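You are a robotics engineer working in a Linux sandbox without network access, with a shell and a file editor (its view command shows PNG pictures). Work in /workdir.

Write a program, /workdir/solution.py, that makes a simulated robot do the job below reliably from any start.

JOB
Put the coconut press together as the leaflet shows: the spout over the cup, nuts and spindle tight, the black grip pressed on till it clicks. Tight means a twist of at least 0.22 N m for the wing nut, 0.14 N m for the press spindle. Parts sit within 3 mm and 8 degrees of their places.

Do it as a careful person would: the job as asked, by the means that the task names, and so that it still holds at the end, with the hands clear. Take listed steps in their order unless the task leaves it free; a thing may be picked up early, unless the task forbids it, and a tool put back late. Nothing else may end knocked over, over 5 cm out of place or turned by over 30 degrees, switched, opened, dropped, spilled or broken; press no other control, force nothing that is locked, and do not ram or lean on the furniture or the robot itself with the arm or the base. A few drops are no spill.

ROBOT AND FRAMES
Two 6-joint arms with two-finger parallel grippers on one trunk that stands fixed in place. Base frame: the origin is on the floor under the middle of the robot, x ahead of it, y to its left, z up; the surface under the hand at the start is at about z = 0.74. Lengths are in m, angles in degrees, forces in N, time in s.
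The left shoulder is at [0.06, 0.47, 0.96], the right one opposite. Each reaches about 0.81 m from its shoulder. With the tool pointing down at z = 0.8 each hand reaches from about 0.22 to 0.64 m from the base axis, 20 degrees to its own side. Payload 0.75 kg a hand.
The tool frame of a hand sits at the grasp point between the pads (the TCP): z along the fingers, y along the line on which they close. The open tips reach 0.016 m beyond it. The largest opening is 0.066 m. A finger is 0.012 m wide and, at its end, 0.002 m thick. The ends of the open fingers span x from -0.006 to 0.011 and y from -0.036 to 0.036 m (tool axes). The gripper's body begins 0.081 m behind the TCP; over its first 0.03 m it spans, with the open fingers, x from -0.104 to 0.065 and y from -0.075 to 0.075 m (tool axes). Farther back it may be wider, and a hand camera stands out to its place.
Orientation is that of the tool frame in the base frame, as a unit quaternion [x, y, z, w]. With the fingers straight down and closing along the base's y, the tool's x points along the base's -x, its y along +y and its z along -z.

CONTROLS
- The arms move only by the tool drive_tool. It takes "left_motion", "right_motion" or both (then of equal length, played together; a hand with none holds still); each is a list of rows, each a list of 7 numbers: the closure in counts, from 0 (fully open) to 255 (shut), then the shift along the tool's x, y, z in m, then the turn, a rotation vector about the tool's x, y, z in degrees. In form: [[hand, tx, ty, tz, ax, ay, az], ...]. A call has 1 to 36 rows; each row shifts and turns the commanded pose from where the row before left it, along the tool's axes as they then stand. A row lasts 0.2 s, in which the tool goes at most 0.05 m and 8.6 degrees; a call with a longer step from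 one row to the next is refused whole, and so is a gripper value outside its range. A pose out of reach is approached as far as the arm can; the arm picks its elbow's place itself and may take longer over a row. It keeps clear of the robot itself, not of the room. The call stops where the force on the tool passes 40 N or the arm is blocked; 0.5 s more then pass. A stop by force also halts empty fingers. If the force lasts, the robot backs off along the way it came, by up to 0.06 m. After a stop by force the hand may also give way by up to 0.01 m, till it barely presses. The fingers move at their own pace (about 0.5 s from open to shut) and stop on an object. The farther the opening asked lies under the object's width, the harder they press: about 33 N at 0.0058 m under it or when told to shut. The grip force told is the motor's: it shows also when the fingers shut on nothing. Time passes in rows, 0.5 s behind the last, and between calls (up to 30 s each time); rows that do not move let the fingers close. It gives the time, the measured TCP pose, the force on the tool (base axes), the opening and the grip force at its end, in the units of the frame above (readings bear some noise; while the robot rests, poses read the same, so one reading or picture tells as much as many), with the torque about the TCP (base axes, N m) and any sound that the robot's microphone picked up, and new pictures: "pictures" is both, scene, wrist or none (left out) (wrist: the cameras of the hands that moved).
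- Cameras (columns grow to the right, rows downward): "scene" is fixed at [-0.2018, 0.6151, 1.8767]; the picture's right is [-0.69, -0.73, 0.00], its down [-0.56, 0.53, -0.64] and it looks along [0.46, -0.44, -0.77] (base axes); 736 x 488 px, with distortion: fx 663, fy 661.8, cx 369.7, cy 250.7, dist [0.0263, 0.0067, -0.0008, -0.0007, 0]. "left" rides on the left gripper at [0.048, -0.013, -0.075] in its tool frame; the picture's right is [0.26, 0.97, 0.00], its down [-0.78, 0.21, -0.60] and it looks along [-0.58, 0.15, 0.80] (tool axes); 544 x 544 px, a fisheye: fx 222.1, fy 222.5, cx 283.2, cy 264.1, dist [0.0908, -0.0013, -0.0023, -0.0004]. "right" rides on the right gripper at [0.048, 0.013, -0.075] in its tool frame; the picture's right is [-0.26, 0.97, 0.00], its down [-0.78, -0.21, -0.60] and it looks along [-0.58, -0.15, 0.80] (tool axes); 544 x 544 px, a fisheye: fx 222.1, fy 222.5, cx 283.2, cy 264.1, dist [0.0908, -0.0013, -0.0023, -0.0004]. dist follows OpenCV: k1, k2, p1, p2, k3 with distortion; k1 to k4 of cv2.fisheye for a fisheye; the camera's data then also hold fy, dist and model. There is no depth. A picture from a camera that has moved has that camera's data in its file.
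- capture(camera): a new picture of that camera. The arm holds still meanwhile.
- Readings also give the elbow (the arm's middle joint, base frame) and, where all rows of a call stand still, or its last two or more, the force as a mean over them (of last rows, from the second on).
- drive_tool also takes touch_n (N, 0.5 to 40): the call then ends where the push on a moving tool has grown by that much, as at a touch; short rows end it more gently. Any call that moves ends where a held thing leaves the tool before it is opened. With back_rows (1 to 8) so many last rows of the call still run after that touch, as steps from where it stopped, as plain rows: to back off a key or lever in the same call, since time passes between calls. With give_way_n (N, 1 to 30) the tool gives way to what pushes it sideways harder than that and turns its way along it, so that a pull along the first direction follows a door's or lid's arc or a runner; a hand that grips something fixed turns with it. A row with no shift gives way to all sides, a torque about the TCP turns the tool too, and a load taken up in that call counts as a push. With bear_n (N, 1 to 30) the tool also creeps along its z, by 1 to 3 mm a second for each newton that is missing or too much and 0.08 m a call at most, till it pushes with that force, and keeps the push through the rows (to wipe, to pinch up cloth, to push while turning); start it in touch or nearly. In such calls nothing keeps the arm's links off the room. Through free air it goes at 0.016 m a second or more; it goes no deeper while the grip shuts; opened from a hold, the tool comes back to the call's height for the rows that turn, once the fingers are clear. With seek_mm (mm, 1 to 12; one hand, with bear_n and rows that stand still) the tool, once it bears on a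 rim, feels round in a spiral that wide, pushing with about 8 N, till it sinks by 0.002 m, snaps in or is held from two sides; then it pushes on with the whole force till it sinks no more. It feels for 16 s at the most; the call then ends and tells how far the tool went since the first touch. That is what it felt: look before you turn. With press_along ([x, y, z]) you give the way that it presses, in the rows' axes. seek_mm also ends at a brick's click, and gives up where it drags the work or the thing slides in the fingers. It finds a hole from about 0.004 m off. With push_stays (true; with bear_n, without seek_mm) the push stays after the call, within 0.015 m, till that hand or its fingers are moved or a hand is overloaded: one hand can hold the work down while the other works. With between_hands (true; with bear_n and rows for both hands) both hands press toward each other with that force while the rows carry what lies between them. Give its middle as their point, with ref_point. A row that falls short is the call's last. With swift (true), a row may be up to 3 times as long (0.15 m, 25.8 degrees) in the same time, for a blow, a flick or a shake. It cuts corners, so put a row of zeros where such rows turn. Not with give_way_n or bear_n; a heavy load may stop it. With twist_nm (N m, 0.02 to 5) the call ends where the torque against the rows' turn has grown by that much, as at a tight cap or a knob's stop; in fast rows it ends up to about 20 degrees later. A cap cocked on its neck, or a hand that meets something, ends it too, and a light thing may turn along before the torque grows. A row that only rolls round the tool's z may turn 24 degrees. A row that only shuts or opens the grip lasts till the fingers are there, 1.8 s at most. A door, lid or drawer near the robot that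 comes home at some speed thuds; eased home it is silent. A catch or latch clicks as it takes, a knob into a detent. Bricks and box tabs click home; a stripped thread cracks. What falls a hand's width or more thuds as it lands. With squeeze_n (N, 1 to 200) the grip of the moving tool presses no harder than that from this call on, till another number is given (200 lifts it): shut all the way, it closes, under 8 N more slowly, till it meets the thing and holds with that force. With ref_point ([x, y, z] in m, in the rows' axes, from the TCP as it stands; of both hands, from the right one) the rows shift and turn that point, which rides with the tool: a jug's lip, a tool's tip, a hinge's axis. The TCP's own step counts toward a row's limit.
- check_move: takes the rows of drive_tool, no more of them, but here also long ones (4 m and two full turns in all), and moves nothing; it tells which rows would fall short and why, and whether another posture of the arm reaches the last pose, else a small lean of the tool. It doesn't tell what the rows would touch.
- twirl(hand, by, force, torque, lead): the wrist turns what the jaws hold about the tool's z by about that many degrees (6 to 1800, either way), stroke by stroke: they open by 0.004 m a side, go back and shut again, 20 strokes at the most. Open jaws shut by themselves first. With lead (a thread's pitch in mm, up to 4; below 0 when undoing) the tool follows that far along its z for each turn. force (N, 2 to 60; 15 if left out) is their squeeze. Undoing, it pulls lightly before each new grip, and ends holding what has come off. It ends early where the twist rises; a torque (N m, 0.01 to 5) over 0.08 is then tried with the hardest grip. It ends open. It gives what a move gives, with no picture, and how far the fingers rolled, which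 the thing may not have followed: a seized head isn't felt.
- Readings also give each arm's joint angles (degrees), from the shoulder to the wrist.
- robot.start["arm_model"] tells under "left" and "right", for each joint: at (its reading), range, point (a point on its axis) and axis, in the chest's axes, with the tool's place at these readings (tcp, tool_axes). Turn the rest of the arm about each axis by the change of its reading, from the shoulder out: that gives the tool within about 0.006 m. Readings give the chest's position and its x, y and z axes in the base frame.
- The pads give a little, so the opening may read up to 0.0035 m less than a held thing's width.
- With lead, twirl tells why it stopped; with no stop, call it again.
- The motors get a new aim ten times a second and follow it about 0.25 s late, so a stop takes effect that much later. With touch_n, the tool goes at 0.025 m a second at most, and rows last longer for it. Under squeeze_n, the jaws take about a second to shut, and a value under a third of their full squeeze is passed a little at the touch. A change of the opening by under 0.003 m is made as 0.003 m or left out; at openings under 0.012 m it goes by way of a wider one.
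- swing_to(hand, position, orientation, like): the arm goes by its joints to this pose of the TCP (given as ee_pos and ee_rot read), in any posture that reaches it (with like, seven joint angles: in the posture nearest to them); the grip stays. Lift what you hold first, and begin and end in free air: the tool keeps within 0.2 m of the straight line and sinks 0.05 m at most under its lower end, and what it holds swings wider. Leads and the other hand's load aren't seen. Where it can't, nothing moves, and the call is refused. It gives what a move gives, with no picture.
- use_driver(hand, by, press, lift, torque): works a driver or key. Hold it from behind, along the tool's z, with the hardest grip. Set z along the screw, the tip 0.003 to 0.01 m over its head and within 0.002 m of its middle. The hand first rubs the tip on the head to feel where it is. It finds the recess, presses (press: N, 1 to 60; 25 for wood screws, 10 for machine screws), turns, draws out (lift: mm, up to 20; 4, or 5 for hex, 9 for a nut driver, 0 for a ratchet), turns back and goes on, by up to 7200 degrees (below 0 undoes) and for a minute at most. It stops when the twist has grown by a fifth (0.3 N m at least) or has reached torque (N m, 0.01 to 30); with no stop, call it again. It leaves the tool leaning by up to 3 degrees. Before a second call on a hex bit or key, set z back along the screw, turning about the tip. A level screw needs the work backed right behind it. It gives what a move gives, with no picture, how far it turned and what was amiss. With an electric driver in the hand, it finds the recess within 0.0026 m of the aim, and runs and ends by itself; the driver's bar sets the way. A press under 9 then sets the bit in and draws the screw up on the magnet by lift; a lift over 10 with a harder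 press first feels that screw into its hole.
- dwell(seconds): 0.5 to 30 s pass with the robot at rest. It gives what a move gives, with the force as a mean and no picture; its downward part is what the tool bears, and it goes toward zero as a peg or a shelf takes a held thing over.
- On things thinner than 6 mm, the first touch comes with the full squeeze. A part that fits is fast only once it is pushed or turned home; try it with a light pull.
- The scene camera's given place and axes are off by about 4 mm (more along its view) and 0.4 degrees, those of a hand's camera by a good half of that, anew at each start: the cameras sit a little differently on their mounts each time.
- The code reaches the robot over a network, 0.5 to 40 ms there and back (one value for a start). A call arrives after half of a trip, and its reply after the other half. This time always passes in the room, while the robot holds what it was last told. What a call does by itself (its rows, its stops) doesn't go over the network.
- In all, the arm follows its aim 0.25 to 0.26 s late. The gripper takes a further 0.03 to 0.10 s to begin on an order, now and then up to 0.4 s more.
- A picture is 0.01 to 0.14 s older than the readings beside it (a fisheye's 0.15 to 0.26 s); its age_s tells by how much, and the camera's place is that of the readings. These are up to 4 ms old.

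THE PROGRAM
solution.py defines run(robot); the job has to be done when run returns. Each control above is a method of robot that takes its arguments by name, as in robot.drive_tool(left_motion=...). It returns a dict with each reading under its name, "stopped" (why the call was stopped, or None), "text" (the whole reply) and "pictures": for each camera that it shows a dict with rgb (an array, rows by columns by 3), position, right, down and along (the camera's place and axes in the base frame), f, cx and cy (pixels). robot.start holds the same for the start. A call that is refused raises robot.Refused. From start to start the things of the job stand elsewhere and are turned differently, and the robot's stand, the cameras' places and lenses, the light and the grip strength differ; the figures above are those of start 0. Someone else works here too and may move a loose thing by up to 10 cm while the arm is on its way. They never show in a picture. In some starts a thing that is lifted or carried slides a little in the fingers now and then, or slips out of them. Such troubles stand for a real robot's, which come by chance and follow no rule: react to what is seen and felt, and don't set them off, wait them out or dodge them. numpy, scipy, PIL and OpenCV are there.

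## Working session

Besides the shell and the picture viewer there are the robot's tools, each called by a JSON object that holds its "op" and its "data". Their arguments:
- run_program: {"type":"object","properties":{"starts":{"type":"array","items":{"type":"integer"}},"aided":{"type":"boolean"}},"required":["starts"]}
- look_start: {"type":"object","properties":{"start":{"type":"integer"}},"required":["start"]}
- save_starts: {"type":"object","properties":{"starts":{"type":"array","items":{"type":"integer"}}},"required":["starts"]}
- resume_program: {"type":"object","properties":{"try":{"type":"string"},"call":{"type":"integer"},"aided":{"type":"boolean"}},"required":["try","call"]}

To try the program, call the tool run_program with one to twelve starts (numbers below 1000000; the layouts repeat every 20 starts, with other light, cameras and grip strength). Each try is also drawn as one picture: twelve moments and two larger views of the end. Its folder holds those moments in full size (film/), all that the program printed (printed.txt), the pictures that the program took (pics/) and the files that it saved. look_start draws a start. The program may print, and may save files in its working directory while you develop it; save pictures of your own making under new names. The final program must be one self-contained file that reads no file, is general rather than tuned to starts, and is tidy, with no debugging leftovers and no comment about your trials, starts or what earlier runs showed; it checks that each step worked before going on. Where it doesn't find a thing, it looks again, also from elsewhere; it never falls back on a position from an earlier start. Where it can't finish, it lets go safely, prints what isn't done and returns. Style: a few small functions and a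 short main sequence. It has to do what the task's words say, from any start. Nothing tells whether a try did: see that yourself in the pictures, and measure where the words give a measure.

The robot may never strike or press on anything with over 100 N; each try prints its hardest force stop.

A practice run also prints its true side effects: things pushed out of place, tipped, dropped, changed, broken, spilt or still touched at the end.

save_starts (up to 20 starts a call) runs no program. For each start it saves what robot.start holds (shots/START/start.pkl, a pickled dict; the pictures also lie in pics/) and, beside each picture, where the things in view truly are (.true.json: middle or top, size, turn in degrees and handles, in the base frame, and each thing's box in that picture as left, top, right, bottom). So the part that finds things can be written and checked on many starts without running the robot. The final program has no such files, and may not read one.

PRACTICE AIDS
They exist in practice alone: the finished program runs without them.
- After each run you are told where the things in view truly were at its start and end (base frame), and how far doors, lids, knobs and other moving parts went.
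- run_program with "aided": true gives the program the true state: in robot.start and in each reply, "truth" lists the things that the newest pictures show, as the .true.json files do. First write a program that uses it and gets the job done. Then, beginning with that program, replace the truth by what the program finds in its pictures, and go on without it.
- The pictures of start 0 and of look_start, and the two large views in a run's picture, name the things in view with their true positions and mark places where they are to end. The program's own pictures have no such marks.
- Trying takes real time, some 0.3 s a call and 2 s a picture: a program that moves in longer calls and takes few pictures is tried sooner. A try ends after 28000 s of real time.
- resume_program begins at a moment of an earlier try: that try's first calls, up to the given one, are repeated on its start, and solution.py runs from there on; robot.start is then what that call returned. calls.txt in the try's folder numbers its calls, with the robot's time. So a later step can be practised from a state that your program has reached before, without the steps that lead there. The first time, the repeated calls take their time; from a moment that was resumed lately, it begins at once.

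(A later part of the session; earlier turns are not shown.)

```bash
cd /workdir; cat p/e_plan.py p/f_bench.py p/g_frame.py
```

```text
from d_world import *
# ---------------------------------------------------------------- the parts

POST, TIP = 0.075, 0.0164


class Part(Thing):
    """A loose part, measured in mm and degrees: how it lies ready, how it is held and where it goes."""

    def __init__(self, arm, name, shape, foot=3, period=0):
        super().__init__(arm.belief, name, shape)
        self.arm, self.foot, self.period, self.skin = arm, TABLE + foot * MM, period * DEG, shape.skin()
        self.radius, self.source = norm(self.skin[:, :2], axis=1).max(), None

    def held(self, width, top, depth, rim=0, shift=3, yaws=(0,), leans=(0, 10, 20, 30, -10, -20)):
        """The fingers close on that width, their tips that deep under the top; grips are the tool's poses on it."""
        self.width, self.depth = width * MM, depth * MM
        self.grips = [flat(yaw=(yaw - 90 * side) * DEG) @ pointing((0, side * rim * MM, (top - depth / 2) * MM), 0, lean * DEG)
                      @ pose((-shift * MM, 0, self.depth / 2 - TIP))
                      for yaw in yaws for lean in leans for side in (1, -1)]
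        return self

    def goes(self, base, place, entry, keyed=False, drop=0):
        """Its seat lies at a place on the base; it meets that from entry above and is let go from drop above."""
        self.base, self.place, self.entry, self.keyed, self.drop = base, np.array(place) * MM, entry * MM, keyed, drop * MM
        return self

    def screws(self, pitch, twist, fork=0):
        """It is screwed till the wrist feels that twist: in a grip, or by fingers that stand fork apart against its wings."""
        self.pitch, self.twist, self.fork = pitch * MM, twist, fork * MM
        self.turning_grip = pointing(Z * (0.009 + TIP)) if fork else self.grips[0]
        return self


# ---------------------------------------------------------------- choosing poses

def hand_boxes(gap):
    g = gap / 2 / MM
    finger = [(-8, g, -8, 11, g + 8, 17), (-18, g + 2, -34, 17, g + 20, -8), (-27, g + 5, -81, 24, g + 27, -34)]
    mirrored = [(x0, -y1, z0, x1, -y0, z1) for x0, y0, z0, x1, y1, z1 in finger]
    body = [(-35, -76, -110, 20, 76, -81), (15, -25, -95, 66, 25, -68), (-120, -25, -142, -30, 25, -92)]
    return MM * np.reshape(finger + mirrored + body, (-1, 2, 3))


def clearance(T, boxes, points):
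    Q = apply(inv(T), points)
    Q = Q[norm(Q - [-0.02, 0, -0.06], axis=1) < 0.16][:, None]
    outside = np.maximum(0, np.maximum(boxes[:, 0] - Q, Q - boxes[:, 1]))
    return np.sqrt((outside ** 2).sum(2).min(initial=1.0))


def strain(arm, T):
    """How near a pose is to the arm's limits."""
    q = arm.reading_for(T)
    margin = np.minimum(q - LOWEST, HIGHEST - q) / DEG
    return np.inf if margin.min() < 4 else np.sum((np.maximum(0, [0, 0, 26, 0, 0, 20] - margin) / 10) ** 2) + 0.02 * q[5] ** 2


def hardship(arm, poses, gap, points):
    """What speaks against a way through tool poses: the arm's limits, a leaning hand and things near it."""
    cost = max(strain(arm, T) for T in poses) + (tilt_of(poses[-1]) / (15 * DEG)) ** 2
    if cost == np.inf:
        return cost
    boxes = hand_boxes(gap)
    between_poses = [pose(A[:3, 3] + share * (B[:3, 3] - A[:3, 3]), B[:3, :3])
                     for A, B in zip(poses, poses[1:]) for share in (0.35, 0.7)]
    room = min(clearance(T, boxes, points) for T in poses + between_poses)
    return cost + (max(0, 0.018 - room) / 0.004) ** 2 + 1000 * (room < 0.002)


def drawn_in(arm, T):
    """The pose, shifted toward the shoulder as far as it takes to reach it with ease."""
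    for _ in range(40):
        if arm.reaches(T, 40 * DEG):
            break
        T = pose(-0.005 * unit((T[:3, 3] - arm.shoulder) * [1, 1, 0])) @ T
    return T


def at_height(T, z):
    return raised(T, z - T[2, 3])


def travel(arm, goal, z):
    """Goes up to the height z, across and down to the goal."""
    for T in (arm.pose(), goal):
        if T[2, 3] < z - 0.01:
            arm.move(drawn_in(arm, at_height(T, z)))
    arm.move(goal)


def overview(arm, point, height, swivel=0.0):
    """A tool pose whose camera has a point of the table in the clear part of its picture."""
    way = np.asarray(point[:2]) - arm.shoulder[:2]
    short = max(0, norm(way) - 0.44)
    camera = pointing((*point[:2], TABLE), np.arctan2(way[1], way[0]), np.arctan2(short, height))
    return drawn_in(arm, camera @ flat(yaw=swivel) @ pose((-0.048, 0, 0.075 - np.hypot(short, height))))


from e_plan import *
# ---------------------------------------------------------------- finding things

HIGH = 1.02


class Bench:
    """The two arms and all that they work on."""

    def __init__(self, robot):
        belief = Belief()
        self.left, self.right = left, right = Arm(robot, "left", belief), Arm(robot, "right", belief)
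        self.frame, self.trays = Thing(belief, "frame", frame_shape()), {}
        self.frame.skin = self.frame.shape.skin()
        frame = self.frame
        self.cup = Part(left, "cup", vessel(0.0246, 0.0223, 0.042, 0.003, 0.002)).held(49.2, 42, 16).goes(frame, (0, -53, 12), 5)
        self.strainer = Part(left, "strainer", strainer_shape()).held(53.2, 24, 6).goes(self.cup, (0, 0, 28), 14)
        self.pan = Part(left, "drip pan", pan_shape(), period=360).held(2.3, 28, 10, rim=50.9, yaws=range(-65, 250, 10))
        self.pan.goes(frame, (0, 30, 65), 7, keyed=True)
        self.basket = Part(left, "basket", vessel(0.036, 0.0336, 0.07, 0.048, 0.003)).held(2.4, 70, 14, rim=34.8)
        self.basket.goes(self.pan, (0, 0, 10), 18)
        self.plunger = Part(left, "plunger", plunger_shape()).held(17, 38, 16).goes(self.basket, (0, 0, 48), 22)
        self.spacers = [Part(right, "spacer", spacer_shape()).held(18.6, 40, 16).goes(frame, (x, 30, 135), 69, drop=2)
                        for x in (-75, 75)]
        self.bar = Part(right, "cross bar", bar_shape(), period=180).held(30, 14, 11, yaws=[90])
        self.bar.goes(frame, (0, 30, 175), 29, keyed=True, drop=2)
        self.washers = [Part(right, "washer", washer_shape(), 15).held(26, 4, 6.5).goes(frame, (x, 30, 189), 15, drop=6)
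                        for x in (-75, 75)]
        self.nuts = [Part(right, "wing nut", nut_shape(), period=180).held(39.5, 22, 10, shift=0, leans=[0])
                     .goes(frame, (x, 30, 193), 11.5, drop=8).screws(1.25, 0.42, fork=22) for x in (-75, 75)]
        self.spindle = Part(right, "spindle", spindle_shape(), 6).held(29.2, 49, 15, shift=0, leans=[0])
        self.spindle.goes(self.bar, (0, 0, -11), 25, drop=11).screws(1.75, 0.28)
        self.star = Part(right, "star grip", star_shape(), period=60).held(47, 29, 12).goes(self.spindle, (0, 0, 49), 11, drop=2)
        self.parts = [self.pan, self.basket, self.plunger, self.strainer, self.cup, self.bar, self.star,
                      self.spindle, *self.spacers, *self.washers, *self.nuts]

    def look(self, arm):
        return Look(arm, [self.frame] + self.parts)

    def obstacles(self, but=None):
        known = [thing for thing in [self.frame] + self.parts if thing.rest is not None and thing is not but]
        return np.vstack([apply(thing.pose(), thing.skin) for thing in known])

    def outward(self, arm):
        return 1 if arm is self.left else -1

    def go(self, arm, goal, z=0.93):
        """Travels to a pose at the height z or, where the way passes near the posts, high over them."""
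        way = apply(inv(self.frame.pose()), np.linspace(arm.pose()[:3, 3], goal[:3, 3], 30))
        near = np.hypot(np.maximum(0, abs(way[:, 0]) - POST), way[:, 1] - 0.03).min() < 0.1
        travel(arm, goal, HIGH + 0.02 if near else z)

    def park(self, arm):
        travel(arm, pointing((0.36, 0.38 * self.outward(arm), HIGH)), HIGH)

    def find_frame(self, arm, middle=(0.45, -0.05)):
        """Finds the frame anew; this also shows how far off the arm's readings are."""
        for swivel, shift in ((0, 0), (50, 0.05), (-50, -0.05), (90, 0)):
            travel(arm, overview(arm, np.add(middle, (0, shift)), 0.37, swivel * DEG), HIGH)
            look = self.look(arm)
            look.find_fingers()
            region = [(middle[0] - 0.17, middle[0] + 0.17), (middle[1] - 0.2, middle[1] + 0.2)]
            fit = look.search(self.frame, TABLE, region, np.radians(np.arange(0, 360, 6)), 0.004, 8)[0]
            if fit.merit() > 0.48:
                if self.frame.rest is None or norm(between(self.frame.pose(), fit.place)[:3]) > 0.06:
                    self.frame.put(None, fit.place, standing(50, 20))
                if look.adopt(self.frame, fit):
                    return
        raise Trouble("the frame is not to be seen")

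    def find_tray(self, arm):
        side = self.outward(arm)
        for swivel, y in ((0, 0.32), (40, 0.26), (-40, 0.38)):
            travel(arm, overview(arm, (0.46, side * y), 0.35, swivel * DEG), HIGH)
            look = self.look(arm)
            look.find_fingers()
            score, place = likely_places(look.view, arm.camera.pose(), tray_shape(ANY), TABLE,
                                         [(0.33, 0.56), sorted((side * 0.12, side * 0.52))],
                                         np.radians(np.arange(-120, -60, 2)), 0.004)[0]
            if score > 0.55:
                self.trays[arm] = place
                return
        raise Trouble(f"the {arm.side} tray is not to be seen")

    def survey(self, arm, wanted=None):
        """Finds all of the arm's parts that still lie about; looks from other places till the wanted one shows."""
        loose = [part for part in self.parts if part.arm is arm and part.parent is None]
        for part in loose:
            part.rest = None
        middle = self.trays[arm][:2, 3]
        for swivel, shift, reach in ((0, 0.0, 0.16), (45, 0.07, 0.26), (-45, -0.05, 0.26), (90, 0.03, 0.26)):
            self.go(arm, overview(arm, middle + (shift, 0), 0.31, swivel * DEG), 0.96)
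            look = self.look(arm)
            look.find_fingers()
            for part in loose:
                if part.rest is None:
                    self.spot(look, part, [(middle[0] - reach, middle[0] + reach), (middle[1] + 0.03 - reach, middle[1] - 0.03 + reach)])
            if all(part.rest is not None for part in ([wanted] if wanted else loose)):
                return
        if wanted:
            raise Trouble(f"the {wanted.name} is not to be seen")

    def spot(self, look, part, region):
        """Searches a region for a part, leaving out the places that other things take."""
        step = 3 * DEG if part.radius > 0.08 else 10 * DEG
        taken = [apply(other.pose(), other.skin) for other in [self.frame] + self.parts if other.rest is not None]
        for fit in look.search(part, part.foot, region, np.arange(0, part.period or step, step), 0.0015, 6):
            free = all(norm(points[:, :2] - fit.place[:2, 3], axis=1).min() > 0.012 for points in taken)
            print("     spot", part.name, fit.place[:2, 3] * 1e3, "%.2f" % fit.merit(), free)  # debug
            if fit.merit() > 0.42 and free:
                part.put(None, fit.place, standing(6, 6))
                return True
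        return False


from f_bench import *
# ---------------------------------------------------------------- drawing the frame within reach

GYRATION = 0.088
CORNERS = np.array([0.1 + 0.09j, 0.1 - 0.09j, -0.1 + 0.09j, -0.1 - 0.09j])
POSTS = np.array([-POST + 0.03j, POST + 0.03j])


def on_table(T):
    """A level pose as a complex place and a yaw."""
    return complex(*T[:2, 3]), yaw_of(T)


def free_strip(bench):
    """The table between the trays: its right and left sides, and its near and far ends."""
    left, right = (apply(bench.trays[arm], tray_shape(ANY).tubes[0][0]) for arm in (bench.left, bench.right))
    both = np.r_[left[:, 0], right[:, 0]]
    return right[right[:, 0] < 0.5, 1].max() + 0.003, left[left[:, 0] < 0.5, 1].min() - 0.003, both.min(), both.max()


def crowding(strip, place, yaw):
    """How much the frame at these poses comes too near the trays, the leaflet or the table's edge."""
    low, high, near, far = strip
    corners = place[..., None] + np.exp(1j * yaw)[..., None] * CORNERS
    excess = [(low + 0.015 - corners.imag.min(-1)) / 0.005, (corners.imag.max(-1) + 0.015 - high) / 0.005,
              (near - 0.03 - corners.real.min(-1)) / 0.02, (corners.real.max(-1) + 0.01 - far) / 0.01]
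    return np.sum(np.maximum(0, excess) ** 2, 0)


def awkwardness(bench, place, yaw):
    """How ill the frame stands for the right arm to reach over its posts and for the left one to load it."""
    left, right = (complex(*arm.shoulder[:2]) for arm in (bench.left, bench.right))
    posts = place[..., None] + np.exp(1j * yaw)[..., None] * POSTS
    excess = [(abs(posts - right).max(-1) - 0.51) / 0.012, (abs(posts.mean(-1) - left) - 0.57) / 0.03,
              (abs(wrapped(yaw - 167 * DEG)) - 15 * DEG) / (5 * DEG), (0.32 - place.real) / 0.01]
    return np.sum(np.maximum(0, excess) ** 2, 0)


def dragged(place, yaw, post, step):
    """Where the frame gets to when a post is pulled by a step, both given in the frame's axes."""
    spin = (np.conj(post) * step).imag / (GYRATION ** 2 + abs(post) ** 2)
    return place + np.exp(1j * (yaw + spin / 2)) * (step - 1j * spin * post) * np.sinc(spin / 2 / np.pi), yaw + spin


def next_pull(bench):
    """The post and the step that begin the best pair of pulls, or None where the frame stands well."""
    strip, (place, yaw) = free_strip(bench), map(np.array, on_table(bench.frame.pose()))
    x, y, yaws = np.meshgrid(np.arange(0.32, 0.4, 0.005), np.arange(*strip[:2], 0.003), np.radians(np.arange(150, 186, 3)))
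    costs = awkwardness(bench, x + 1j * y, yaws) + crowding(strip, x + 1j * y, yaws)
    if awkwardness(bench, place, yaw) < 1.5 * costs.min() + 2.5:
        return None
    best = np.argmin(costs + abs(wrapped(yaws - yaw)))
    steps = np.outer([0.008, 0.016, 0.03, 0.045, 0.06, 0.08], np.exp(1j * np.radians(np.arange(0, 360, 15))))
    post, step = (grid.ravel() for grid in np.meshgrid(POSTS, steps))
    cost = 0.0
    for weight in (0.5, 1):
        way = [dragged(place[..., None], yaw[..., None], post, share * step) for share in (0, 0.5, 1)]
        reach = np.max([abs(p + np.exp(1j * a) * post - complex(*bench.right.shoulder[:2])) for p, a in way], 0)
        place, yaw = way[-1]
        left = np.hypot(abs(place - (x + 1j * y).flat[best]), 0.15 * wrapped(yaw - yaws.flat[best]))
        cost = (np.array(cost)[..., None] + weight * left + 0.003 * sum(crowding(strip, *at) for at in way[1:])
                + 0.02 * (np.maximum(0, reach - 0.66) / 0.03) ** 2 + (reach > 0.73))
    first = np.argmin(cost.min(1))
    return post[first], step[first]


def hold_on_post(bench, post, step):
    """The tool's poses along a pull, with the post held in the way that is easiest for the right arm."""
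    arm, (place, yaw) = bench.right, on_table(bench.frame.pose())
    way = [dragged(place, yaw, post, share * step) for share in np.linspace(0, 1, int(abs(step) / 0.002) + 1)]
    frames = [flat(p.real, p.imag, TABLE, a) for p, a in way]
    others = apply(frames[0], bench.frame.skin[abs(bench.frame.skin[:, 0] - post.real) > 0.02])

    def cost(hold):
        first, last = frames[0] @ hold, frames[-1] @ hold
        along = abs(hold[:2, 1] @ [step.real, step.imag]) / abs(step)
        return hardship(arm, [raised(first, 0.105), first], 0.04, others) + strain(arm, last) + strain(arm, raised(last, 0.105)) - 3 * along

    hold = min((pointing((post.real, post.imag, 0.13), facing, lean * DEG) @ pose(-0.004 * X)
                for facing in np.radians(np.arange(0, 360, 10)) for lean in (33, 42, 52)), key=cost)
    print("   hold lean %.0f cost %.1f" % (tilt_of(hold) / DEG, cost(hold)))  # debug
    if cost(hold) > 1000:
        raise Trouble("the frame's posts are out of reach")
    return hold, frames


def pull_frame(bench, post, step):
    """Takes a post and pulls it by about the step; the hand ends over the post."""
    arm, frame = bench.right, bench.frame
    hold, frames = hold_on_post(bench, post, step)
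    arm.open_to(0.045)
    travel(arm, raised(frame.pose() @ hold, 0.105), 0.975)
    frame.loosen(standing(2, 1))
    if not bench.look(arm).sees(frame):
        return
    arm.move(frame.pose() @ hold, 0.02)
    arm.settle(frame.pose() @ hold, 0.002, 0.003)
    arm.shut()
    report(bench, arm, "holds", frame.pose() @ hold)  # debug
    slack, start, begun = arm.aim - arm.q, frame.pose(), arm.pose()
    if arm.gap > 0.005:
        path = [start @ inv(frames[0]) @ T @ inv(start) @ begun for T in frames]
        arm.preload(slack + arm.spring(arm.q, 9 * unit(path[1][:3, 3] - path[0][:3, 3])))
        for _ in range(15):
            nearest = int(np.argmin([norm(T[:3, 3] - arm.pose()[:3, 3]) for T in path]))
            report(bench, arm, "  at %d/%d" % (nearest, len(path)), path[nearest])  # debug
            if nearest >= len(path) - 3 or arm.glide(path[min(nearest + 8, len(path) - 1)], 0.015):
                break
        arm.preload(slack)
    moved = start[:3, :3].T @ (arm.pose() - begun)[:3, 3]
    spin = dragged(*on_table(start), post, complex(*moved[:2]))[1] - yaw_of(start)
    place, yaw = dragged(*on_table(start), post, complex(*moved[:2]) * np.exp(-0.5j * spin))
    frame.put(None, flat(place.real, place.imag, TABLE, yaw), standing(6, 4))
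    report(bench, arm, "relaxed")  # debug
    arm.open_to(0.045)
    arm.move(drawn_in(arm, at_height(arm.pose(), 0.975)), 0.025)


def draw_frame_near(bench):
    """Pulls the heavy frame by its posts till both arms can work on it."""
    for _ in range(20):
        pull = next_pull(bench)
        print("PULL", pull and np.round(np.array(pull) * 1e3), np.array(free_strip(bench)) * 1e3)  # debug
        if pull is None:
            return
        pull_frame(bench, *pull)
        if not bench.look(bench.right).sees(bench.frame):
            bench.find_frame(bench.right, bench.frame.pose()[:2, 3])
        report(bench, bench.right, "after pull")  # debug
    raise Trouble("the frame does not come within reach")
```

```bash
cd /workdir; cat p/h_place.py p/i_screw.py p/y_main.py
```

```text
from g_frame import *
# ---------------------------------------------------------------- picking and placing

def level(T):
    return flat(*T[:3, 3], yaw_of(T))


def seat_of(bench, part):
    """Where the part belongs."""
    return flat(*(part.base.pose()[:3, 3] + bench.frame.pose()[:3, :3] @ part.place), yaw_of(bench.frame.pose()))


def way_to_grip(grasp):
    return [raised(grasp, 0.075), raised(grasp, 0.035), grasp]


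def way_to_seat(bench, part, tool):
    """Tool poses from beside the frame to over the seat, and the last one at the seat."""
    frame, over = bench.frame.pose(), raised(tool, max(part.entry, part.depth) + 0.012)
    aside = 0.03 - 0.16 * bench.outward(part.arm) - apply(inv(frame), tool[:3, 3])[1]
    return [at_height(pose(frame[:3, 1] * aside) @ over, max(0.93, over[2, 3] + 0.005)), over, raised(tool, part.drop)]


def easiest(arm, ways, gap, points):
    """The least hardship among ways, and which of them has it."""
    costs = [hardship(arm, way, gap, points) for way in ways]
    return min(costs), int(np.argmin(costs))


def choose_grip(bench, part):
    """The tool's pose on the part, and the part's turn in its seat, that make the whole errand easiest."""
    arm, points, seat = part.arm, bench.obstacles(but=part), seat_of(bench, part)
    takes, puts = turns(part.period), turns(part.period * part.keyed)
    options = []
    for grip in part.grips:
        putting, j = easiest(arm, [way_to_seat(bench, part, seat @ T @ grip) for T in puts], part.width + 0.01, points)
        if putting < np.inf:
            taking, i = easiest(arm, [way_to_grip(level(part.pose()) @ T @ grip) for T in takes], part.width + 0.024, points)
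            options.append((putting + taking, takes[i] @ grip, puts[j] @ inv(takes[i])))
    cost, grip, turned = min(options, key=lambda option: option[0], default=(np.inf, 0, 0))
    if cost > 1000:
        raise Trouble(f"the {part.name} cannot be brought to its place")
    print("   grip cost %.1f lean %.0f" % (cost, tilt_of(grip) / DEG), arm.reading_for(part.pose() @ grip) / DEG, arm.reading_for(seat @ turned @ grip) / DEG)  # debug
    return grip, turned


def holds(part):
    return max(part.width - 0.004, 0.0005) < part.arm.gap < part.width + 0.006


def see_frame(bench, look):
    return look.tracks(bench.frame, standing(1, 0.3), standing(10, 4), 0.35)


def see_held(part, look):
    """Sees how the part lies in the fingers, where it may have slid."""
    pinch, slide = pose(Z * (TIP - part.depth / 2)), np.array([1, 0.3, 1, 0.3, 1, 0.3])
    if not (holds(part) and look.tracks(part, spread(0.8, 1.5) * slide, spread(5, 12) * slide, 0.3, pinch)):
        raise Trouble(f"the {part.name} is not in the hand as it should be")


def pick(bench, part, grip):
    """Takes the part up."""
    arm = part.arm
    arm.open_to(min(OPEN, part.width + 0.024))
    bench.go(arm, way_to_grip(level(part.pose()) @ grip)[0])
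    for stage, unsure in ((1, standing(6, 4)), (2, standing(1, 1))):
        part.loosen(unsure)
        if not bench.look(arm).sees(part, 0.4):
            raise Trouble(f"the {part.name} is no longer where it was")
        goal = way_to_grip(level(part.pose()) @ grip)[stage]
        if stage == 2:
            arm.settle(raised(goal, 0.025))
        arm.move(goal, 0.015)
    arm.settle(goal, 0.001, 0.001)
    arm.shut()
    report(bench, arm, "shut", goal)  # debug
    if part.parent is None:
        part.source = level(part.pose())
    part.put(arm, inv(arm.pose()) @ part.pose(), spread(1.5, 2))
    if holds(part):
        arm.move(raised(arm.pose(), 0.04), 0.012)
    see_held(part, bench.look(arm))


def look_at_work(bench, part):
    """Sees the frame, the held part and what it goes on in one picture."""
    look = bench.look(part.arm)
    see_held(part, look)
    seen = see_frame(bench, look)
    if part.base is not bench.frame:
        seen |= look.sees(part.base)
    return seen


def tool_for(bench, part, turned, height):
    """The tool's pose that has the held part this high over its seat."""
    return raised(seat_of(bench, part) @ turned, height) @ inv(part.local())


def off_seat(bench, part):
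    return part.pose()[:3, 3] - seat_of(bench, part)[:3, 3]


def bring(bench, part, turned):
    """Carries the held part to over its seat."""
    arm = part.arm
    beside = way_to_seat(bench, part, tool_for(bench, part, turned, 0))[0]
    bench.go(arm, beside, beside[2, 3])
    look_at_work(bench, part)
    arm.move(way_to_seat(bench, part, tool_for(bench, part, turned, 0))[1], 0.02)


def hover(bench, part, turned):
    """Sets the held part just over the mouth of its seat."""
    arm = part.arm
    if not look_at_work(bench, part):
        raise Trouble("the frame is no longer where it was")
    arm.move(tool_for(bench, part, turned, part.entry + 0.004), 0.01)
    look_at_work(bench, part)
    arm.settle(tool_for(bench, part, turned, part.entry + 0.003), 0.0006, 0.0015, part.local()[:3, 3], 0.35 if part.keyed else 2)
    print("   hover", off_seat(bench, part) * 1e3, "tilt %.1f" % (tilt_of(part.pose()) / DEG))  # debug


def sink(bench, part, turned, height, push=6):
    """Feels the held part down toward a height over its seat, pushing about so hard at most."""
    arm, balked = part.arm, 0
    free = np.clip(arm.force()[2], -2, 2)
    for _ in range(30):
        left, pushing = off_seat(bench, part)[2] - height, arm.force()[2] > free + push
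        print("      sink", off_seat(bench, part) * 1e3, arm.force())  # debug
        balked += pushing
        if left < 0.001 or balked > 3:
            return
        arm.inch(tool_for(bench, part, turned, height + left), part.local()[:3, 3], 0 if pushing else -min(left, 0.0025))


def is_down(bench, part, height):
    """Whether a new picture shows the held part upright at this height over its seat."""
    look_at_work(bench, part)
    print("   down to %.1f:" % (height * 1e3), off_seat(bench, part) * 1e3, "tilt %.1f" % (tilt_of(part.pose()) / DEG), _truth_of(part))  # debug
    return off_seat(bench, part)[2] < height + min(0.003, (part.entry - height) / 2) and tilt_of(part.pose()) < 4 * DEG


def insert(bench, part, turned):
    """Brings the held part from over its seat down to where it is let go or made fast."""
    arm, entered = part.arm, max(part.drop, part.entry - 0.007)
    for _ in range(4):
        hover(bench, part, turned)
        sink(bench, part, turned, entered)
        if is_down(bench, part, entered):
            if entered == part.drop:
                return
            if off_seat(bench, part)[2] > part.drop + 0.008:
                arm.glide(tool_for(bench, part, turned, part.drop + 0.004), 0.006, touch_n=12)
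            sink(bench, part, turned, part.drop)
            if is_down(bench, part, part.drop):
                return
        print("   RETRY insert")  # debug
        arm.move(raised(arm.pose(), part.entry + 0.012 - off_seat(bench, part)[2]), 0.008)
    raise Trouble(f"the {part.name} does not go into its place")


def is_seated(bench, part):
    """Whether a new picture shows the free part in its place."""
    look = bench.look(part.arm)
    see_frame(bench, look)
    seen = look.tracks(part, spread(1, 0.5), np.array([0.003, 0.003, 0.005, 0.1, 0.1, 0.1]), 0.3)
    off, askew = off_seat(bench, part), part.keyed and abs(wrapped(yaw_of(part.local()), part.period)) > 5 * DEG
    print("   left at", off * 1e3, "tilt %.1f" % (tilt_of(part.pose()) / DEG), seen, _truth_of(part))  # debug
    return seen and not askew and norm(off[:2]) < 0.003 and off[2] < 0.003 and tilt_of(part.pose()) < 6 * DEG


def withdraw(bench, part):
    """Lifts the open hand off a part, makes sure that this sits in its place, and goes aside."""
    arm, frame = part.arm, bench.frame
    beside, over, _ = way_to_seat(bench, part, raised(arm.pose(), -part.drop))
    for shift in (0.005 * Z, 0.02 * Z, 0.02 * (Z + unit((beside - over)[:3, 3]))):
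        arm.move(drawn_in(arm, pose(shift) @ over), 0.012)
        seated = is_seated(bench, part)
        if seated:
            height = (inv(frame.pose()) @ seat_of(bench, part))[2, 3]
            part.put(frame, at_height(level(part.local()), height), standing(0.7, 1))
            break
    arm.move(beside, 0.02)
    if not seated:
        raise Trouble(f"the {part.name} does not sit in its place")


def let_go(bench, part, turned):
    part.arm.open_to(min(OPEN, part.width + 0.012))
    part.put(bench.frame, inv(bench.frame.pose()) @ seat_of(bench, part) @ turned, spread(1, 1))
    withdraw(bench, part)


def free_hand(bench, part):
    """Ends a failed errand: what the hand still holds is put back where it was taken from."""
    arm = part.arm
    if part.parent is arm and holds(part):
        arm.move(raised(arm.pose(), max(0.02, part.entry + 0.015 - off_seat(bench, part)[2]) * (arm.pose()[2, 3] < HIGH)), 0.01)
        goal = part.source @ inv(part.local())
        bench.go(arm, raised(goal, 0.04))
        arm.settle(raised(goal, 0.03))
        arm.glide(goal, 0.005, touch_n=8)
    arm.open_to(min(OPEN, max(arm.gap, part.width + 0.012)))
    arm.move(drawn_in(arm, raised(arm.pose(), 0.04)), 0.012)
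    part.parent = part.rest = None


def mount(bench, part, finish):
    """Fetches a part, inserts it and finishes with it; starts over where it is moved or slips away."""
    print("PART", part.name)  # debug
    for _ in range(5):
        if part.rest is None:
            bench.survey(part.arm, part)
        grip, turned = choose_grip(bench, part)
        try:
            pick(bench, part, grip)
            bring(bench, part, turned)
            checkpoint(bench, part.name + " brought")  # debug
            insert(bench, part, turned)
            finish(bench, part, turned)
            checkpoint(bench, part.name)  # debug
            return
        except Trouble as trouble:
            print(f"Starting over: {trouble}")
            free_hand(bench, part)
            if part.source is not None:
                bench.find_frame(part.arm, bench.frame.pose()[:2, 3])
    raise Trouble(f"the {part.name} could not be put in its place")


from h_place import *
# ---------------------------------------------------------------- screwing and pressing

def stroke(arm, aim):
    """Turns the wrist forward, by small steps where that gets hard; tells whether the twist has reached aim."""
    for _ in range(6):
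        if arm.q[5] < 115 * DEG and arm.roll(min(120 * DEG - arm.q[5], 200 * DEG), 6, twist_nm=0.08):
            twists = [0.0]
            while len(twists) < 20 and arm.q[5] < 160 * DEG and not arm.roll(2 * DEG):
                twists.append(arm.twist())
                print("      j5 %.1f lag %.1f Tz %.2f gap %.1f" % (arm.q[5] / DEG, (arm.aim - arm.q)[5] / DEG, arm.twist(), arm.gap * 1e3), arm.force())  # debug
                if np.mean(twists[-2:]) >= aim:
                    return True
    return False


def see_on_thread(bench, part, height):
    """Opens the hand and sees how the part stands on its thread, about that high over its seat."""
    seat = inv(bench.frame.pose()) @ seat_of(bench, part)
    part.arm.open_to(part.width + 0.013)
    part.put(bench.frame, raised(seat, height), standing(0.2, 8) + np.r_[0.0007 * Z, 0, 0, 0])
    look = bench.look(part.arm)
    see_frame(bench, look)
    return look.sees_turned(part, 0.35)


def take_again(part):
    """Turns the open hand back as far as it may, centres it on the part and takes hold."""
    arm = part.arm
    goal = min((level(part.pose()) @ T @ part.turning_grip for T in turns(part.period)),
               key=lambda T: (arm.reading_for(T)[5] + 155 * DEG) % (2 * np.pi))
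    arm.roll(arm.reading_for(goal)[5] - arm.q[5])
    arm.settle(goal, 0.001, 0.002, (0, 0, 0.008), 10)
    if part.fork:
        arm.open_to(part.fork)
    else:
        arm.shut()


def screw_tight(bench, part, turned):
    """Starts a part on its thread and turns it, stroke by stroke, till it is down and tight."""
    arm = part.arm
    sink(bench, part, turned, 0, 4)
    for _ in range(25):
        height, start = off_seat(bench, part)[2], arm.q[5]
        report(bench, arm, "begins j5 %.0f" % (start / DEG))  # debug
        tight = stroke(arm, part.twist)
        report(bench, arm, "stroke tight %s j5 %.0f" % (tight, arm.q[5] / DEG))  # debug
        see_on_thread(bench, part, max(0, height - part.pitch * (arm.q[5] - start) / (2 * np.pi)))
        print("   height %.1f yaw %.0f" % (off_seat(bench, part)[2] * 1e3, yaw_of(part.pose()) / DEG), _truth_of(part))  # debug
        if tight and off_seat(bench, part)[2] < 0.003:
            return withdraw(bench, part)
        take_again(part)
    raise Trouble(f"the {part.name} does not get tight")


def press_home(bench, part, turned):
    """Pushes a part onto its seat, harder and harder, till it clicks."""
    arm = part.arm
    for _ in range(3):
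        sink(bench, part, turned, -0.003, 4)
        slack, arm.heard = arm.aim - arm.q, ""
        for push in range(2, 26, 2):
            arm.preload(slack + arm.spring(arm.q, -push * Z))
            arm.drive([np.zeros(6)] * 3)
            report(bench, arm, "push %d" % push)  # debug
            clicked = "snap" in arm.heard or "click" in arm.heard
            if clicked or arm.force()[2] > 33 or arm.reply["stopped"]:
                break
        arm.preload(slack)
        if clicked:
            return let_go(bench, part, turned)
        arm.move(raised(arm.pose(), part.entry + 0.01), 0.008)
        insert(bench, part, turned)
    raise Trouble(f"the {part.name} does not click")


from i_screw import *
# ---------------------------------------------------------------- the job

def set_up_frame(bench):
    for arm in (bench.left, bench.right):
        arm.move(drawn_in(arm, at_height(arm.pose(), HIGH + 0.01)))
    bench.find_tray(bench.left)
    bench.find_frame(bench.right)
    bench.find_tray(bench.right)
    draw_frame_near(bench)
    checkpoint(bench, "drawn")  # debug


def load_press(bench):
    bench.park(bench.right)
    bench.find_frame(bench.left, bench.frame.pose()[:2, 3])
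    bench.survey(bench.left)
    for part in (bench.cup, bench.strainer, bench.pan, bench.basket, bench.plunger):
        mount(bench, part, let_go)


def mount_bar(bench):
    bench.park(bench.left)
    bench.survey(bench.right)
    for part in (*bench.spacers, bench.bar, *bench.washers):
        mount(bench, part, let_go)


def tighten_nuts(bench):
    for nut in bench.nuts:
        mount(bench, nut, screw_tight)


def mount_spindle(bench):
    mount(bench, bench.spindle, screw_tight)
    mount(bench, bench.star, press_home)


def clear_hands(bench):
    for arm in (bench.left, bench.right):
        try:
            arm.open_to(min(OPEN, arm.gap + 0.012))
            bench.park(arm)
        except Trouble as trouble:
            print(f"The {arm.side} hand is not parked: {trouble}")


def run(robot):
    bench = Bench(robot)
    steps = [(set_up_frame, "frame"), (load_press, "cup, strainer, drip pan, basket, plunger"),
             (mount_bar, "spacers, cross bar, washers"), (tighten_nuts, "wing nuts"), (mount_spindle, "spindle, star grip")]
    try:
        while steps:
            steps[0][0](bench)
            steps.pop(0)
        print("The press is put together.")
    except (Trouble, robot.Refused) as trouble:
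        print(f"Stopped: {trouble}. Not finished: {'; '.join(name for _, name in steps)}.")
    clear_hands(bench)
```

```bash
cd /workdir; cat p/zz_debug.py build.py off.py tmp/bn.py; cat show.sh mkck.py
```

```text
import pickle as _pickle, time as _time, traceback as _tb, base64 as _b64, zlib as _zlib
np.set_printoptions(suppress=True, precision=2, linewidth=220)
LOG, TRUTH = [], {}
_print, _OUT = print, []
_LOUD = ("Starting over", "Stopped", "The press", "The left", "The right", "calls", "JUDGE")


def print(*a, **k):
    text = " ".join(str(x) for x in a)
    _OUT.append(text)
    if text.startswith(_LOUD):
        _print(text[:300])


def _light(r):
    return {k: ({c: {a: b for a, b in p.items() if a != "rgb"} for c, p in v.items()} if k == "pictures" else v) for k, v in r.items()}


class Spy:
    def __init__(self, robot):
        self._r, self.start, self.Refused, self.n = robot, robot.start, robot.Refused, 0
        if RESUME:
            self.ck = _pickle.loads(_zlib.decompress(_b64.b64decode(RESUME)))
            self.start, self.n = self.ck["start"], self.ck["n"]

    def __getattr__(self, name):
        def call(**kw):
            r = getattr(self._r, name)(**kw)
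            self.n += 1
            LOG.append(dict(n=self.n, tool=name, kw=kw, reply=_light(r)))
            if r.get("truth"):
                TRUTH["now"] = r["truth"]
            extra = [l for l in r["text"].splitlines() if not l.startswith(("time", "left_", "right_", "chest", "left joints", "right joints", "truth", "pic", "stops so far", "stopped in"))]
            if r.get("stopped") or extra:
                print("   #%d %s: %s %s" % (self.n, name, r.get("stopped"), " / ".join(extra)[:400]))
            return r
        return call


def _all(bench):
    return [bench.frame] + bench.parts + [bench.left.camera, bench.right.camera]


def _state(bench):
    owners = _all(bench) + [bench.left, bench.right, None]
    B = bench.frame.belief
    return dict(n=SPY.n, start=_light(SPY.start), x=B.x.copy(), P=B.P.copy(), trays={a.side: T for a, T in bench.trays.items()},
                sources=[getattr(p, "source", None) for p in bench.parts], things=[(owners.index(t.parent), t.rest) for t in _all(bench)],
                arms=[(a.aim.copy(), a.lag.copy(), a.closure, _light(a.reply)) for a in (bench.left, bench.right)])


def checkpoint(bench, name):
    print("CHECKPOINT", name, SPY.n, "t=%.0f" % max(bench.left.reply["time"], bench.right.reply["time"]))
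    _pickle.dump(_state(bench), open("ck_%d.pkl" % SPY.n, "wb"))


def restore(bench, ck):
    owners = _all(bench) + [bench.left, bench.right, None]
    bench.frame.belief.x, bench.frame.belief.P = ck["x"].copy(), ck["P"].copy()
    bench.trays = {getattr(bench, s): T for s, T in ck["trays"].items()}
    for t, (p, rest) in zip(_all(bench), ck["things"]):
        t.parent, t.rest = owners[p], rest
    for a, (aim, lag, closure, reply) in zip((bench.left, bench.right), ck["arms"]):
        a.take_in(reply)
        a.aim, a.lag, a.closure = aim, lag, closure
    for p, src in zip(bench.parts, ck.get("sources", [])):
        p.source = src


def setup(robot):
    bench = Bench(robot)
    if RESUME:
        restore(bench, SPY.ck)
    return bench


_plain_look = Bench.look


def _look(self, arm):
    look = _plain_look(self, arm)
    ck = _state(self)
    LOG[-1]["state"] = dict(ck, start=None, P=ck["P"].astype(np.float64))
    return look


Bench.look = _look
_plain_sees = Look.sees


def _vs_truth(thing):
    T, key = thing.pose(), thing.name.split()[-1]
    same = [t for t in TRUTH.get("now", []) if key in t["name"] and "tray" not in t["name"]]
    if not same:
        return ""
    t = min(same, key=lambda t: norm(np.array(t["centre"][:2]) - T[:2, 3]))
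    c = np.array([*t["centre"][:2], t["foot_top_z"][0]])
    return "| err %s tilt %.1f true %s" % (((T[:3, 3] - c) * 1e3).round(1), tilt_of(T) / DEG, t["tilt"])


def _sees(self, thing, *a, **k):
    before = thing.pose()
    ok = _plain_sees(self, thing, *a, **k)
    print("     #%d sees %s %s %.2f/%.2f" % (SPY.n, thing.name, ok, self.fit.score, self.fit.shown), "moved", (thing.pose()[:3, 3] - before[:3, 3]) * 1e3,
          "own", thing.belief.x[thing.own] / spread(1, 1), _vs_truth(thing))
    return ok


Look.sees = _sees


def report(bench, arm, tag, goal=None):
    r, F = arm.reply, bench.frame.pose()
    s = "#%d %s: frame %s %.1f | tcp %s gap %.1f F %s T %s aim-q %s" % (SPY.n, tag, F[:2, 3] * 1e3, yaw_of(F) / DEG, arm.pose()[:3, 3] * 1e3, arm.gap * 1e3,
        np.array(r[arm.side + "_ft_force"]), np.array(r[arm.side + "_wrist_torque"]), (arm.aim - arm.q) / DEG)
    if goal is not None:
        s += " miss %s %s" % ((arm.pose()[:3, 3] - goal[:3, 3]) * 1e3, between(goal, arm.pose())[3:] / DEG)
    print(s)


_plain_run = run


def run(robot):
    global SPY
    SPY, t = Spy(robot), _time.process_time()
    try:
        _plain_run(SPY)
    except Exception:
        print(_tb.format_exc())
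        _print(_tb.format_exc()[-400:])
    finally:
        try:
            TRUTH["end"] = SPY.capture(camera="scene").get("truth")
        except Exception:
            pass
        print("calls", SPY.n, "cpu %.0f" % (_time.process_time() - t))
        _pickle.dump((_light(SPY.start), LOG), open("log.pkl", "wb"))
        open("debug.txt", "w").write("\n".join(_OUT) + "\n")


def _truth_of(thing):
    T, key = thing.pose(), thing.name.split()[-1]
    same = [t for t in TRUTH.get("now", []) if key in t["name"] and "tray" not in t["name"]]
    if same:
        t = min(same, key=lambda t: norm(np.array(t["centre"][:2]) - T[:2, 3]))
        return "TRUE", t["centre"], t["yaw"], t["tilt"], t["foot_top_z"]
"""python3 build.py [p/xN.py] [debug] [ck=runs/../ck_N.pkl]  ->  solution.py"""
import sys,re,glob,base64,zlib
files=sorted(f for f in glob.glob('/workdir/p/[a-y]_*.py'))
main=[a for a in sys.argv[1:] if a.endswith('.py') and '=' not in a]
if main: files=[f for f in files if not f.endswith('_main.py')]+main
s=''.join(re.sub(r'^from [a-z]_\w+ import \*\n','',open(f).read(),flags=re.M) for f in files).rstrip()+'\n'
ck=[a[3:] for a in sys.argv[1:] if a.startswith('ck=')]
if 'debug' in sys.argv or ck:
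    s=s.replace('bench = Bench(robot)','bench = setup(robot)')
    s+='\n\nRESUME = %r\n'%(base64.b64encode(zlib.compress(open(ck[0],'rb').read())).decode() if ck else None)+open('/workdir/p/zz_debug.py').read()
else:
    s=re.sub(r'^.*# debug\n','',s,flags=re.M)
out=[a[4:] for a in sys.argv[1:] if a.startswith('out=')]
open(out[0] if out else '/workdir/solution.py','w').write(s); print(len(s.splitlines()),'lines')
"""offline: from off import *; b,look=at('012_start12',417)"""
from dev import *
import os,subprocess
subprocess.run('python3 build.py p/x7.py debug out=tmp/sol.py',shell=True,stdout=subprocess.DEVNULL)
exec(open('/workdir/tmp/sol.py').read())
class _F:
    Refused=Exception; n=0
    def __init__(s,start): s.start=start
_cache={}
def at(run,n):
    global SPY
    if run not in _cache: _cache[run]=logpics(run)
    s,L,P=_cache[run]; e=P[n]; SPY=_F(s); SPY.n=n
    b=Bench(SPY); restore(b,e['state']); arm=getattr(b,e['side'])
    look=Look.__new__(Look); look.arm,look.camera,look.things,look.belief=arm,arm.camera,[b.frame]+b.parts,arm.belief
    look.view=View(dict(e['reply']['pictures'][e['side']],rgb=np.array(Image.open(e['file']).convert('RGB'))))
    TRUTH['now']=e['reply'].get('truth') or []
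    return b,look
def ov(look,things,scale=500,box=None,fingers=False):
    eye=inv(look.camera.pose()); items=[(t.shape,eye@t.pose()) for t in things]
    if fingers: return overlay(look.view,items+[(finger_outline(look.arm.gap),inv(look.camera.local()))],box=box,scale=scale)
    return overlay(look.view,items,box=box,scale=scale,others=[(finger_bulk(look.arm.gap),inv(look.camera.local()))])
from off import *
def make(q):
    shape = Shape(0.001).circle(q['r1'], q['h'], ANY).circle(q['ri'], q['h'], DARK).circle(q['r0'], q['z0'], ANY, facing=1)
    shape.wall(q['r0'], q['z0'], q['r1'], q['h'], ANY)
    t=q['t']
    profile = [(q['ax'], q['h']), (q['bx'], q['bz']), (q['cx'], q['cz']), (q['dx'], q['dz']), (q['ex'], q['ez']), (0.008, q['fz'])]
    for side in (1, -1):
        faces = [np.array([(x, y, z) for x, z in profile]) * [side, side, 1] for y in (-t, t)]
        for face in faces:
            for a, b in zip(face, face[1:]):
                shape.line(a, b, ANY)
        shape.line(faces[0][2], faces[1][2], ANY)
        shape.hull(np.vstack(faces))
    return shape.lathe([(q['r0'], 0), (q['r1'], q['h']), (q['ri'], q['h'])])
q={k:v*1e-3 for k,v in dict(r1=8.3,h=11.7,ri=4.4,r0=9,z0=0,t=1.7,ax=6.2,bx=10.5,bz=21.7,cx=19.4,cz=22,dx=19.6,dz=14,ex=12.5,ez=6,fz=4).items()}
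obs=[];ims=[]
for run in ('016_start0','016_start3','017_start3','018_start3','020_start3','021_start3'):
    s,L,P=logpics(run)
    for n in P:
        if run[:3]=='016' and n<400: continue
        b,look=at(run,n)
        for nut in b.nuts:
            if nut.rest is None: continue
            guess,slope,cov=look.expect(nut); o,r=look.in_the_way(nut)
            if norm(guess[:3,3])>.17 or guess[2,3]<.04: continue
            f=Fit(look.view,nut.shape,guess,cov+np.diag(spread(.5,.5)**2),o,r)
            if f.score>.38 and f.shown>.8: obs.append(dict(view=look.view,T=f.T,cov=np.diag(np.r_[2e-3,2e-3,1e-3,.02,.02,.05]**2),others=o,name=(run,n),old=f.score))
print(len(obs))
q=bundle(make,q,[k for k in q if k not in('cz',)],obs,8)
print([(o['name'][1],round(o['old'],2),round(o['score'],2)) for o in obs])
for o in obs[::len(obs)//9][:9]: ims.append(overlay(o['view'],[(make(q),o['T'])],scale=480,others=o['others']))
sheet(ims,3,'tmp/a.png')
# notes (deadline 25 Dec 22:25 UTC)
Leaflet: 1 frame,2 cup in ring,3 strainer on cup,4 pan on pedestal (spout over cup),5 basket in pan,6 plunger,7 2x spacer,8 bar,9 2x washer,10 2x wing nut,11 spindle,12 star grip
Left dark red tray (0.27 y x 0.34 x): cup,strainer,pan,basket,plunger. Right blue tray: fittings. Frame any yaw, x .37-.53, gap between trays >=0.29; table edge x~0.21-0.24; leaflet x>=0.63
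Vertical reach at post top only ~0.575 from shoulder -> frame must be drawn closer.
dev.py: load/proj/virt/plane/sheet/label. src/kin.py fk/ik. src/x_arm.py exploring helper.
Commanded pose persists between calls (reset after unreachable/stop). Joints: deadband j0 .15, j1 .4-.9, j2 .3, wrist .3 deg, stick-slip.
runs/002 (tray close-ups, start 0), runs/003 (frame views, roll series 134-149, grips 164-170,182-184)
src/vis.py: View, Shape (edges+occluders), Fit (edge fit). src/models.py: finger_outline (mount calibration; tip x -1.1..8.8, z 16.4, inner face slopes 5.7deg), finger_bulk. dev.bundle() refines shape params. dev.pairs(run) maps pics->log entries; dev.mount_of.
Frame (own axes, x along .2): plate h 8, pedestal r28 top z71 at y=+30, posts x=+-75.7 y=30 (foot r11.6 z14, lower r7 to z134, upper r4 to 204), ring y=-54 r 26..28 z~14. Reading error smooth (joint offsets ~2deg wrist), repeatable .4mm.
#!/bin/bash
f=runs/$1/debug.txt; [ -f $f ] || f=runs/$1/printed.txt
sed 's/own \[[^]]*\]//; s/aim-q \[[^]]*\]//; s/frame \[[^]]*\] [0-9.-]* |//; s/  */ /g' $f | cut -c1-${2:-170}
"""python3 mkck.py run n -> tmp/ck.pkl (state at the picture of call n)"""
import sys,pickle
s,L=pickle.load(open(f'/workdir/runs/{sys.argv[1]}/log.pkl','rb'))
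have=[e['n'] for e in L if 'state' in e]
if len(sys.argv)<3: print(have); sys.exit()
e=[e for e in L if e['n']==int(sys.argv[2])][0]
pickle.dump(dict(e['state'],start=s),open('/workdir/tmp/ck.pkl','wb')); print('ok',e['state']['n'])
```

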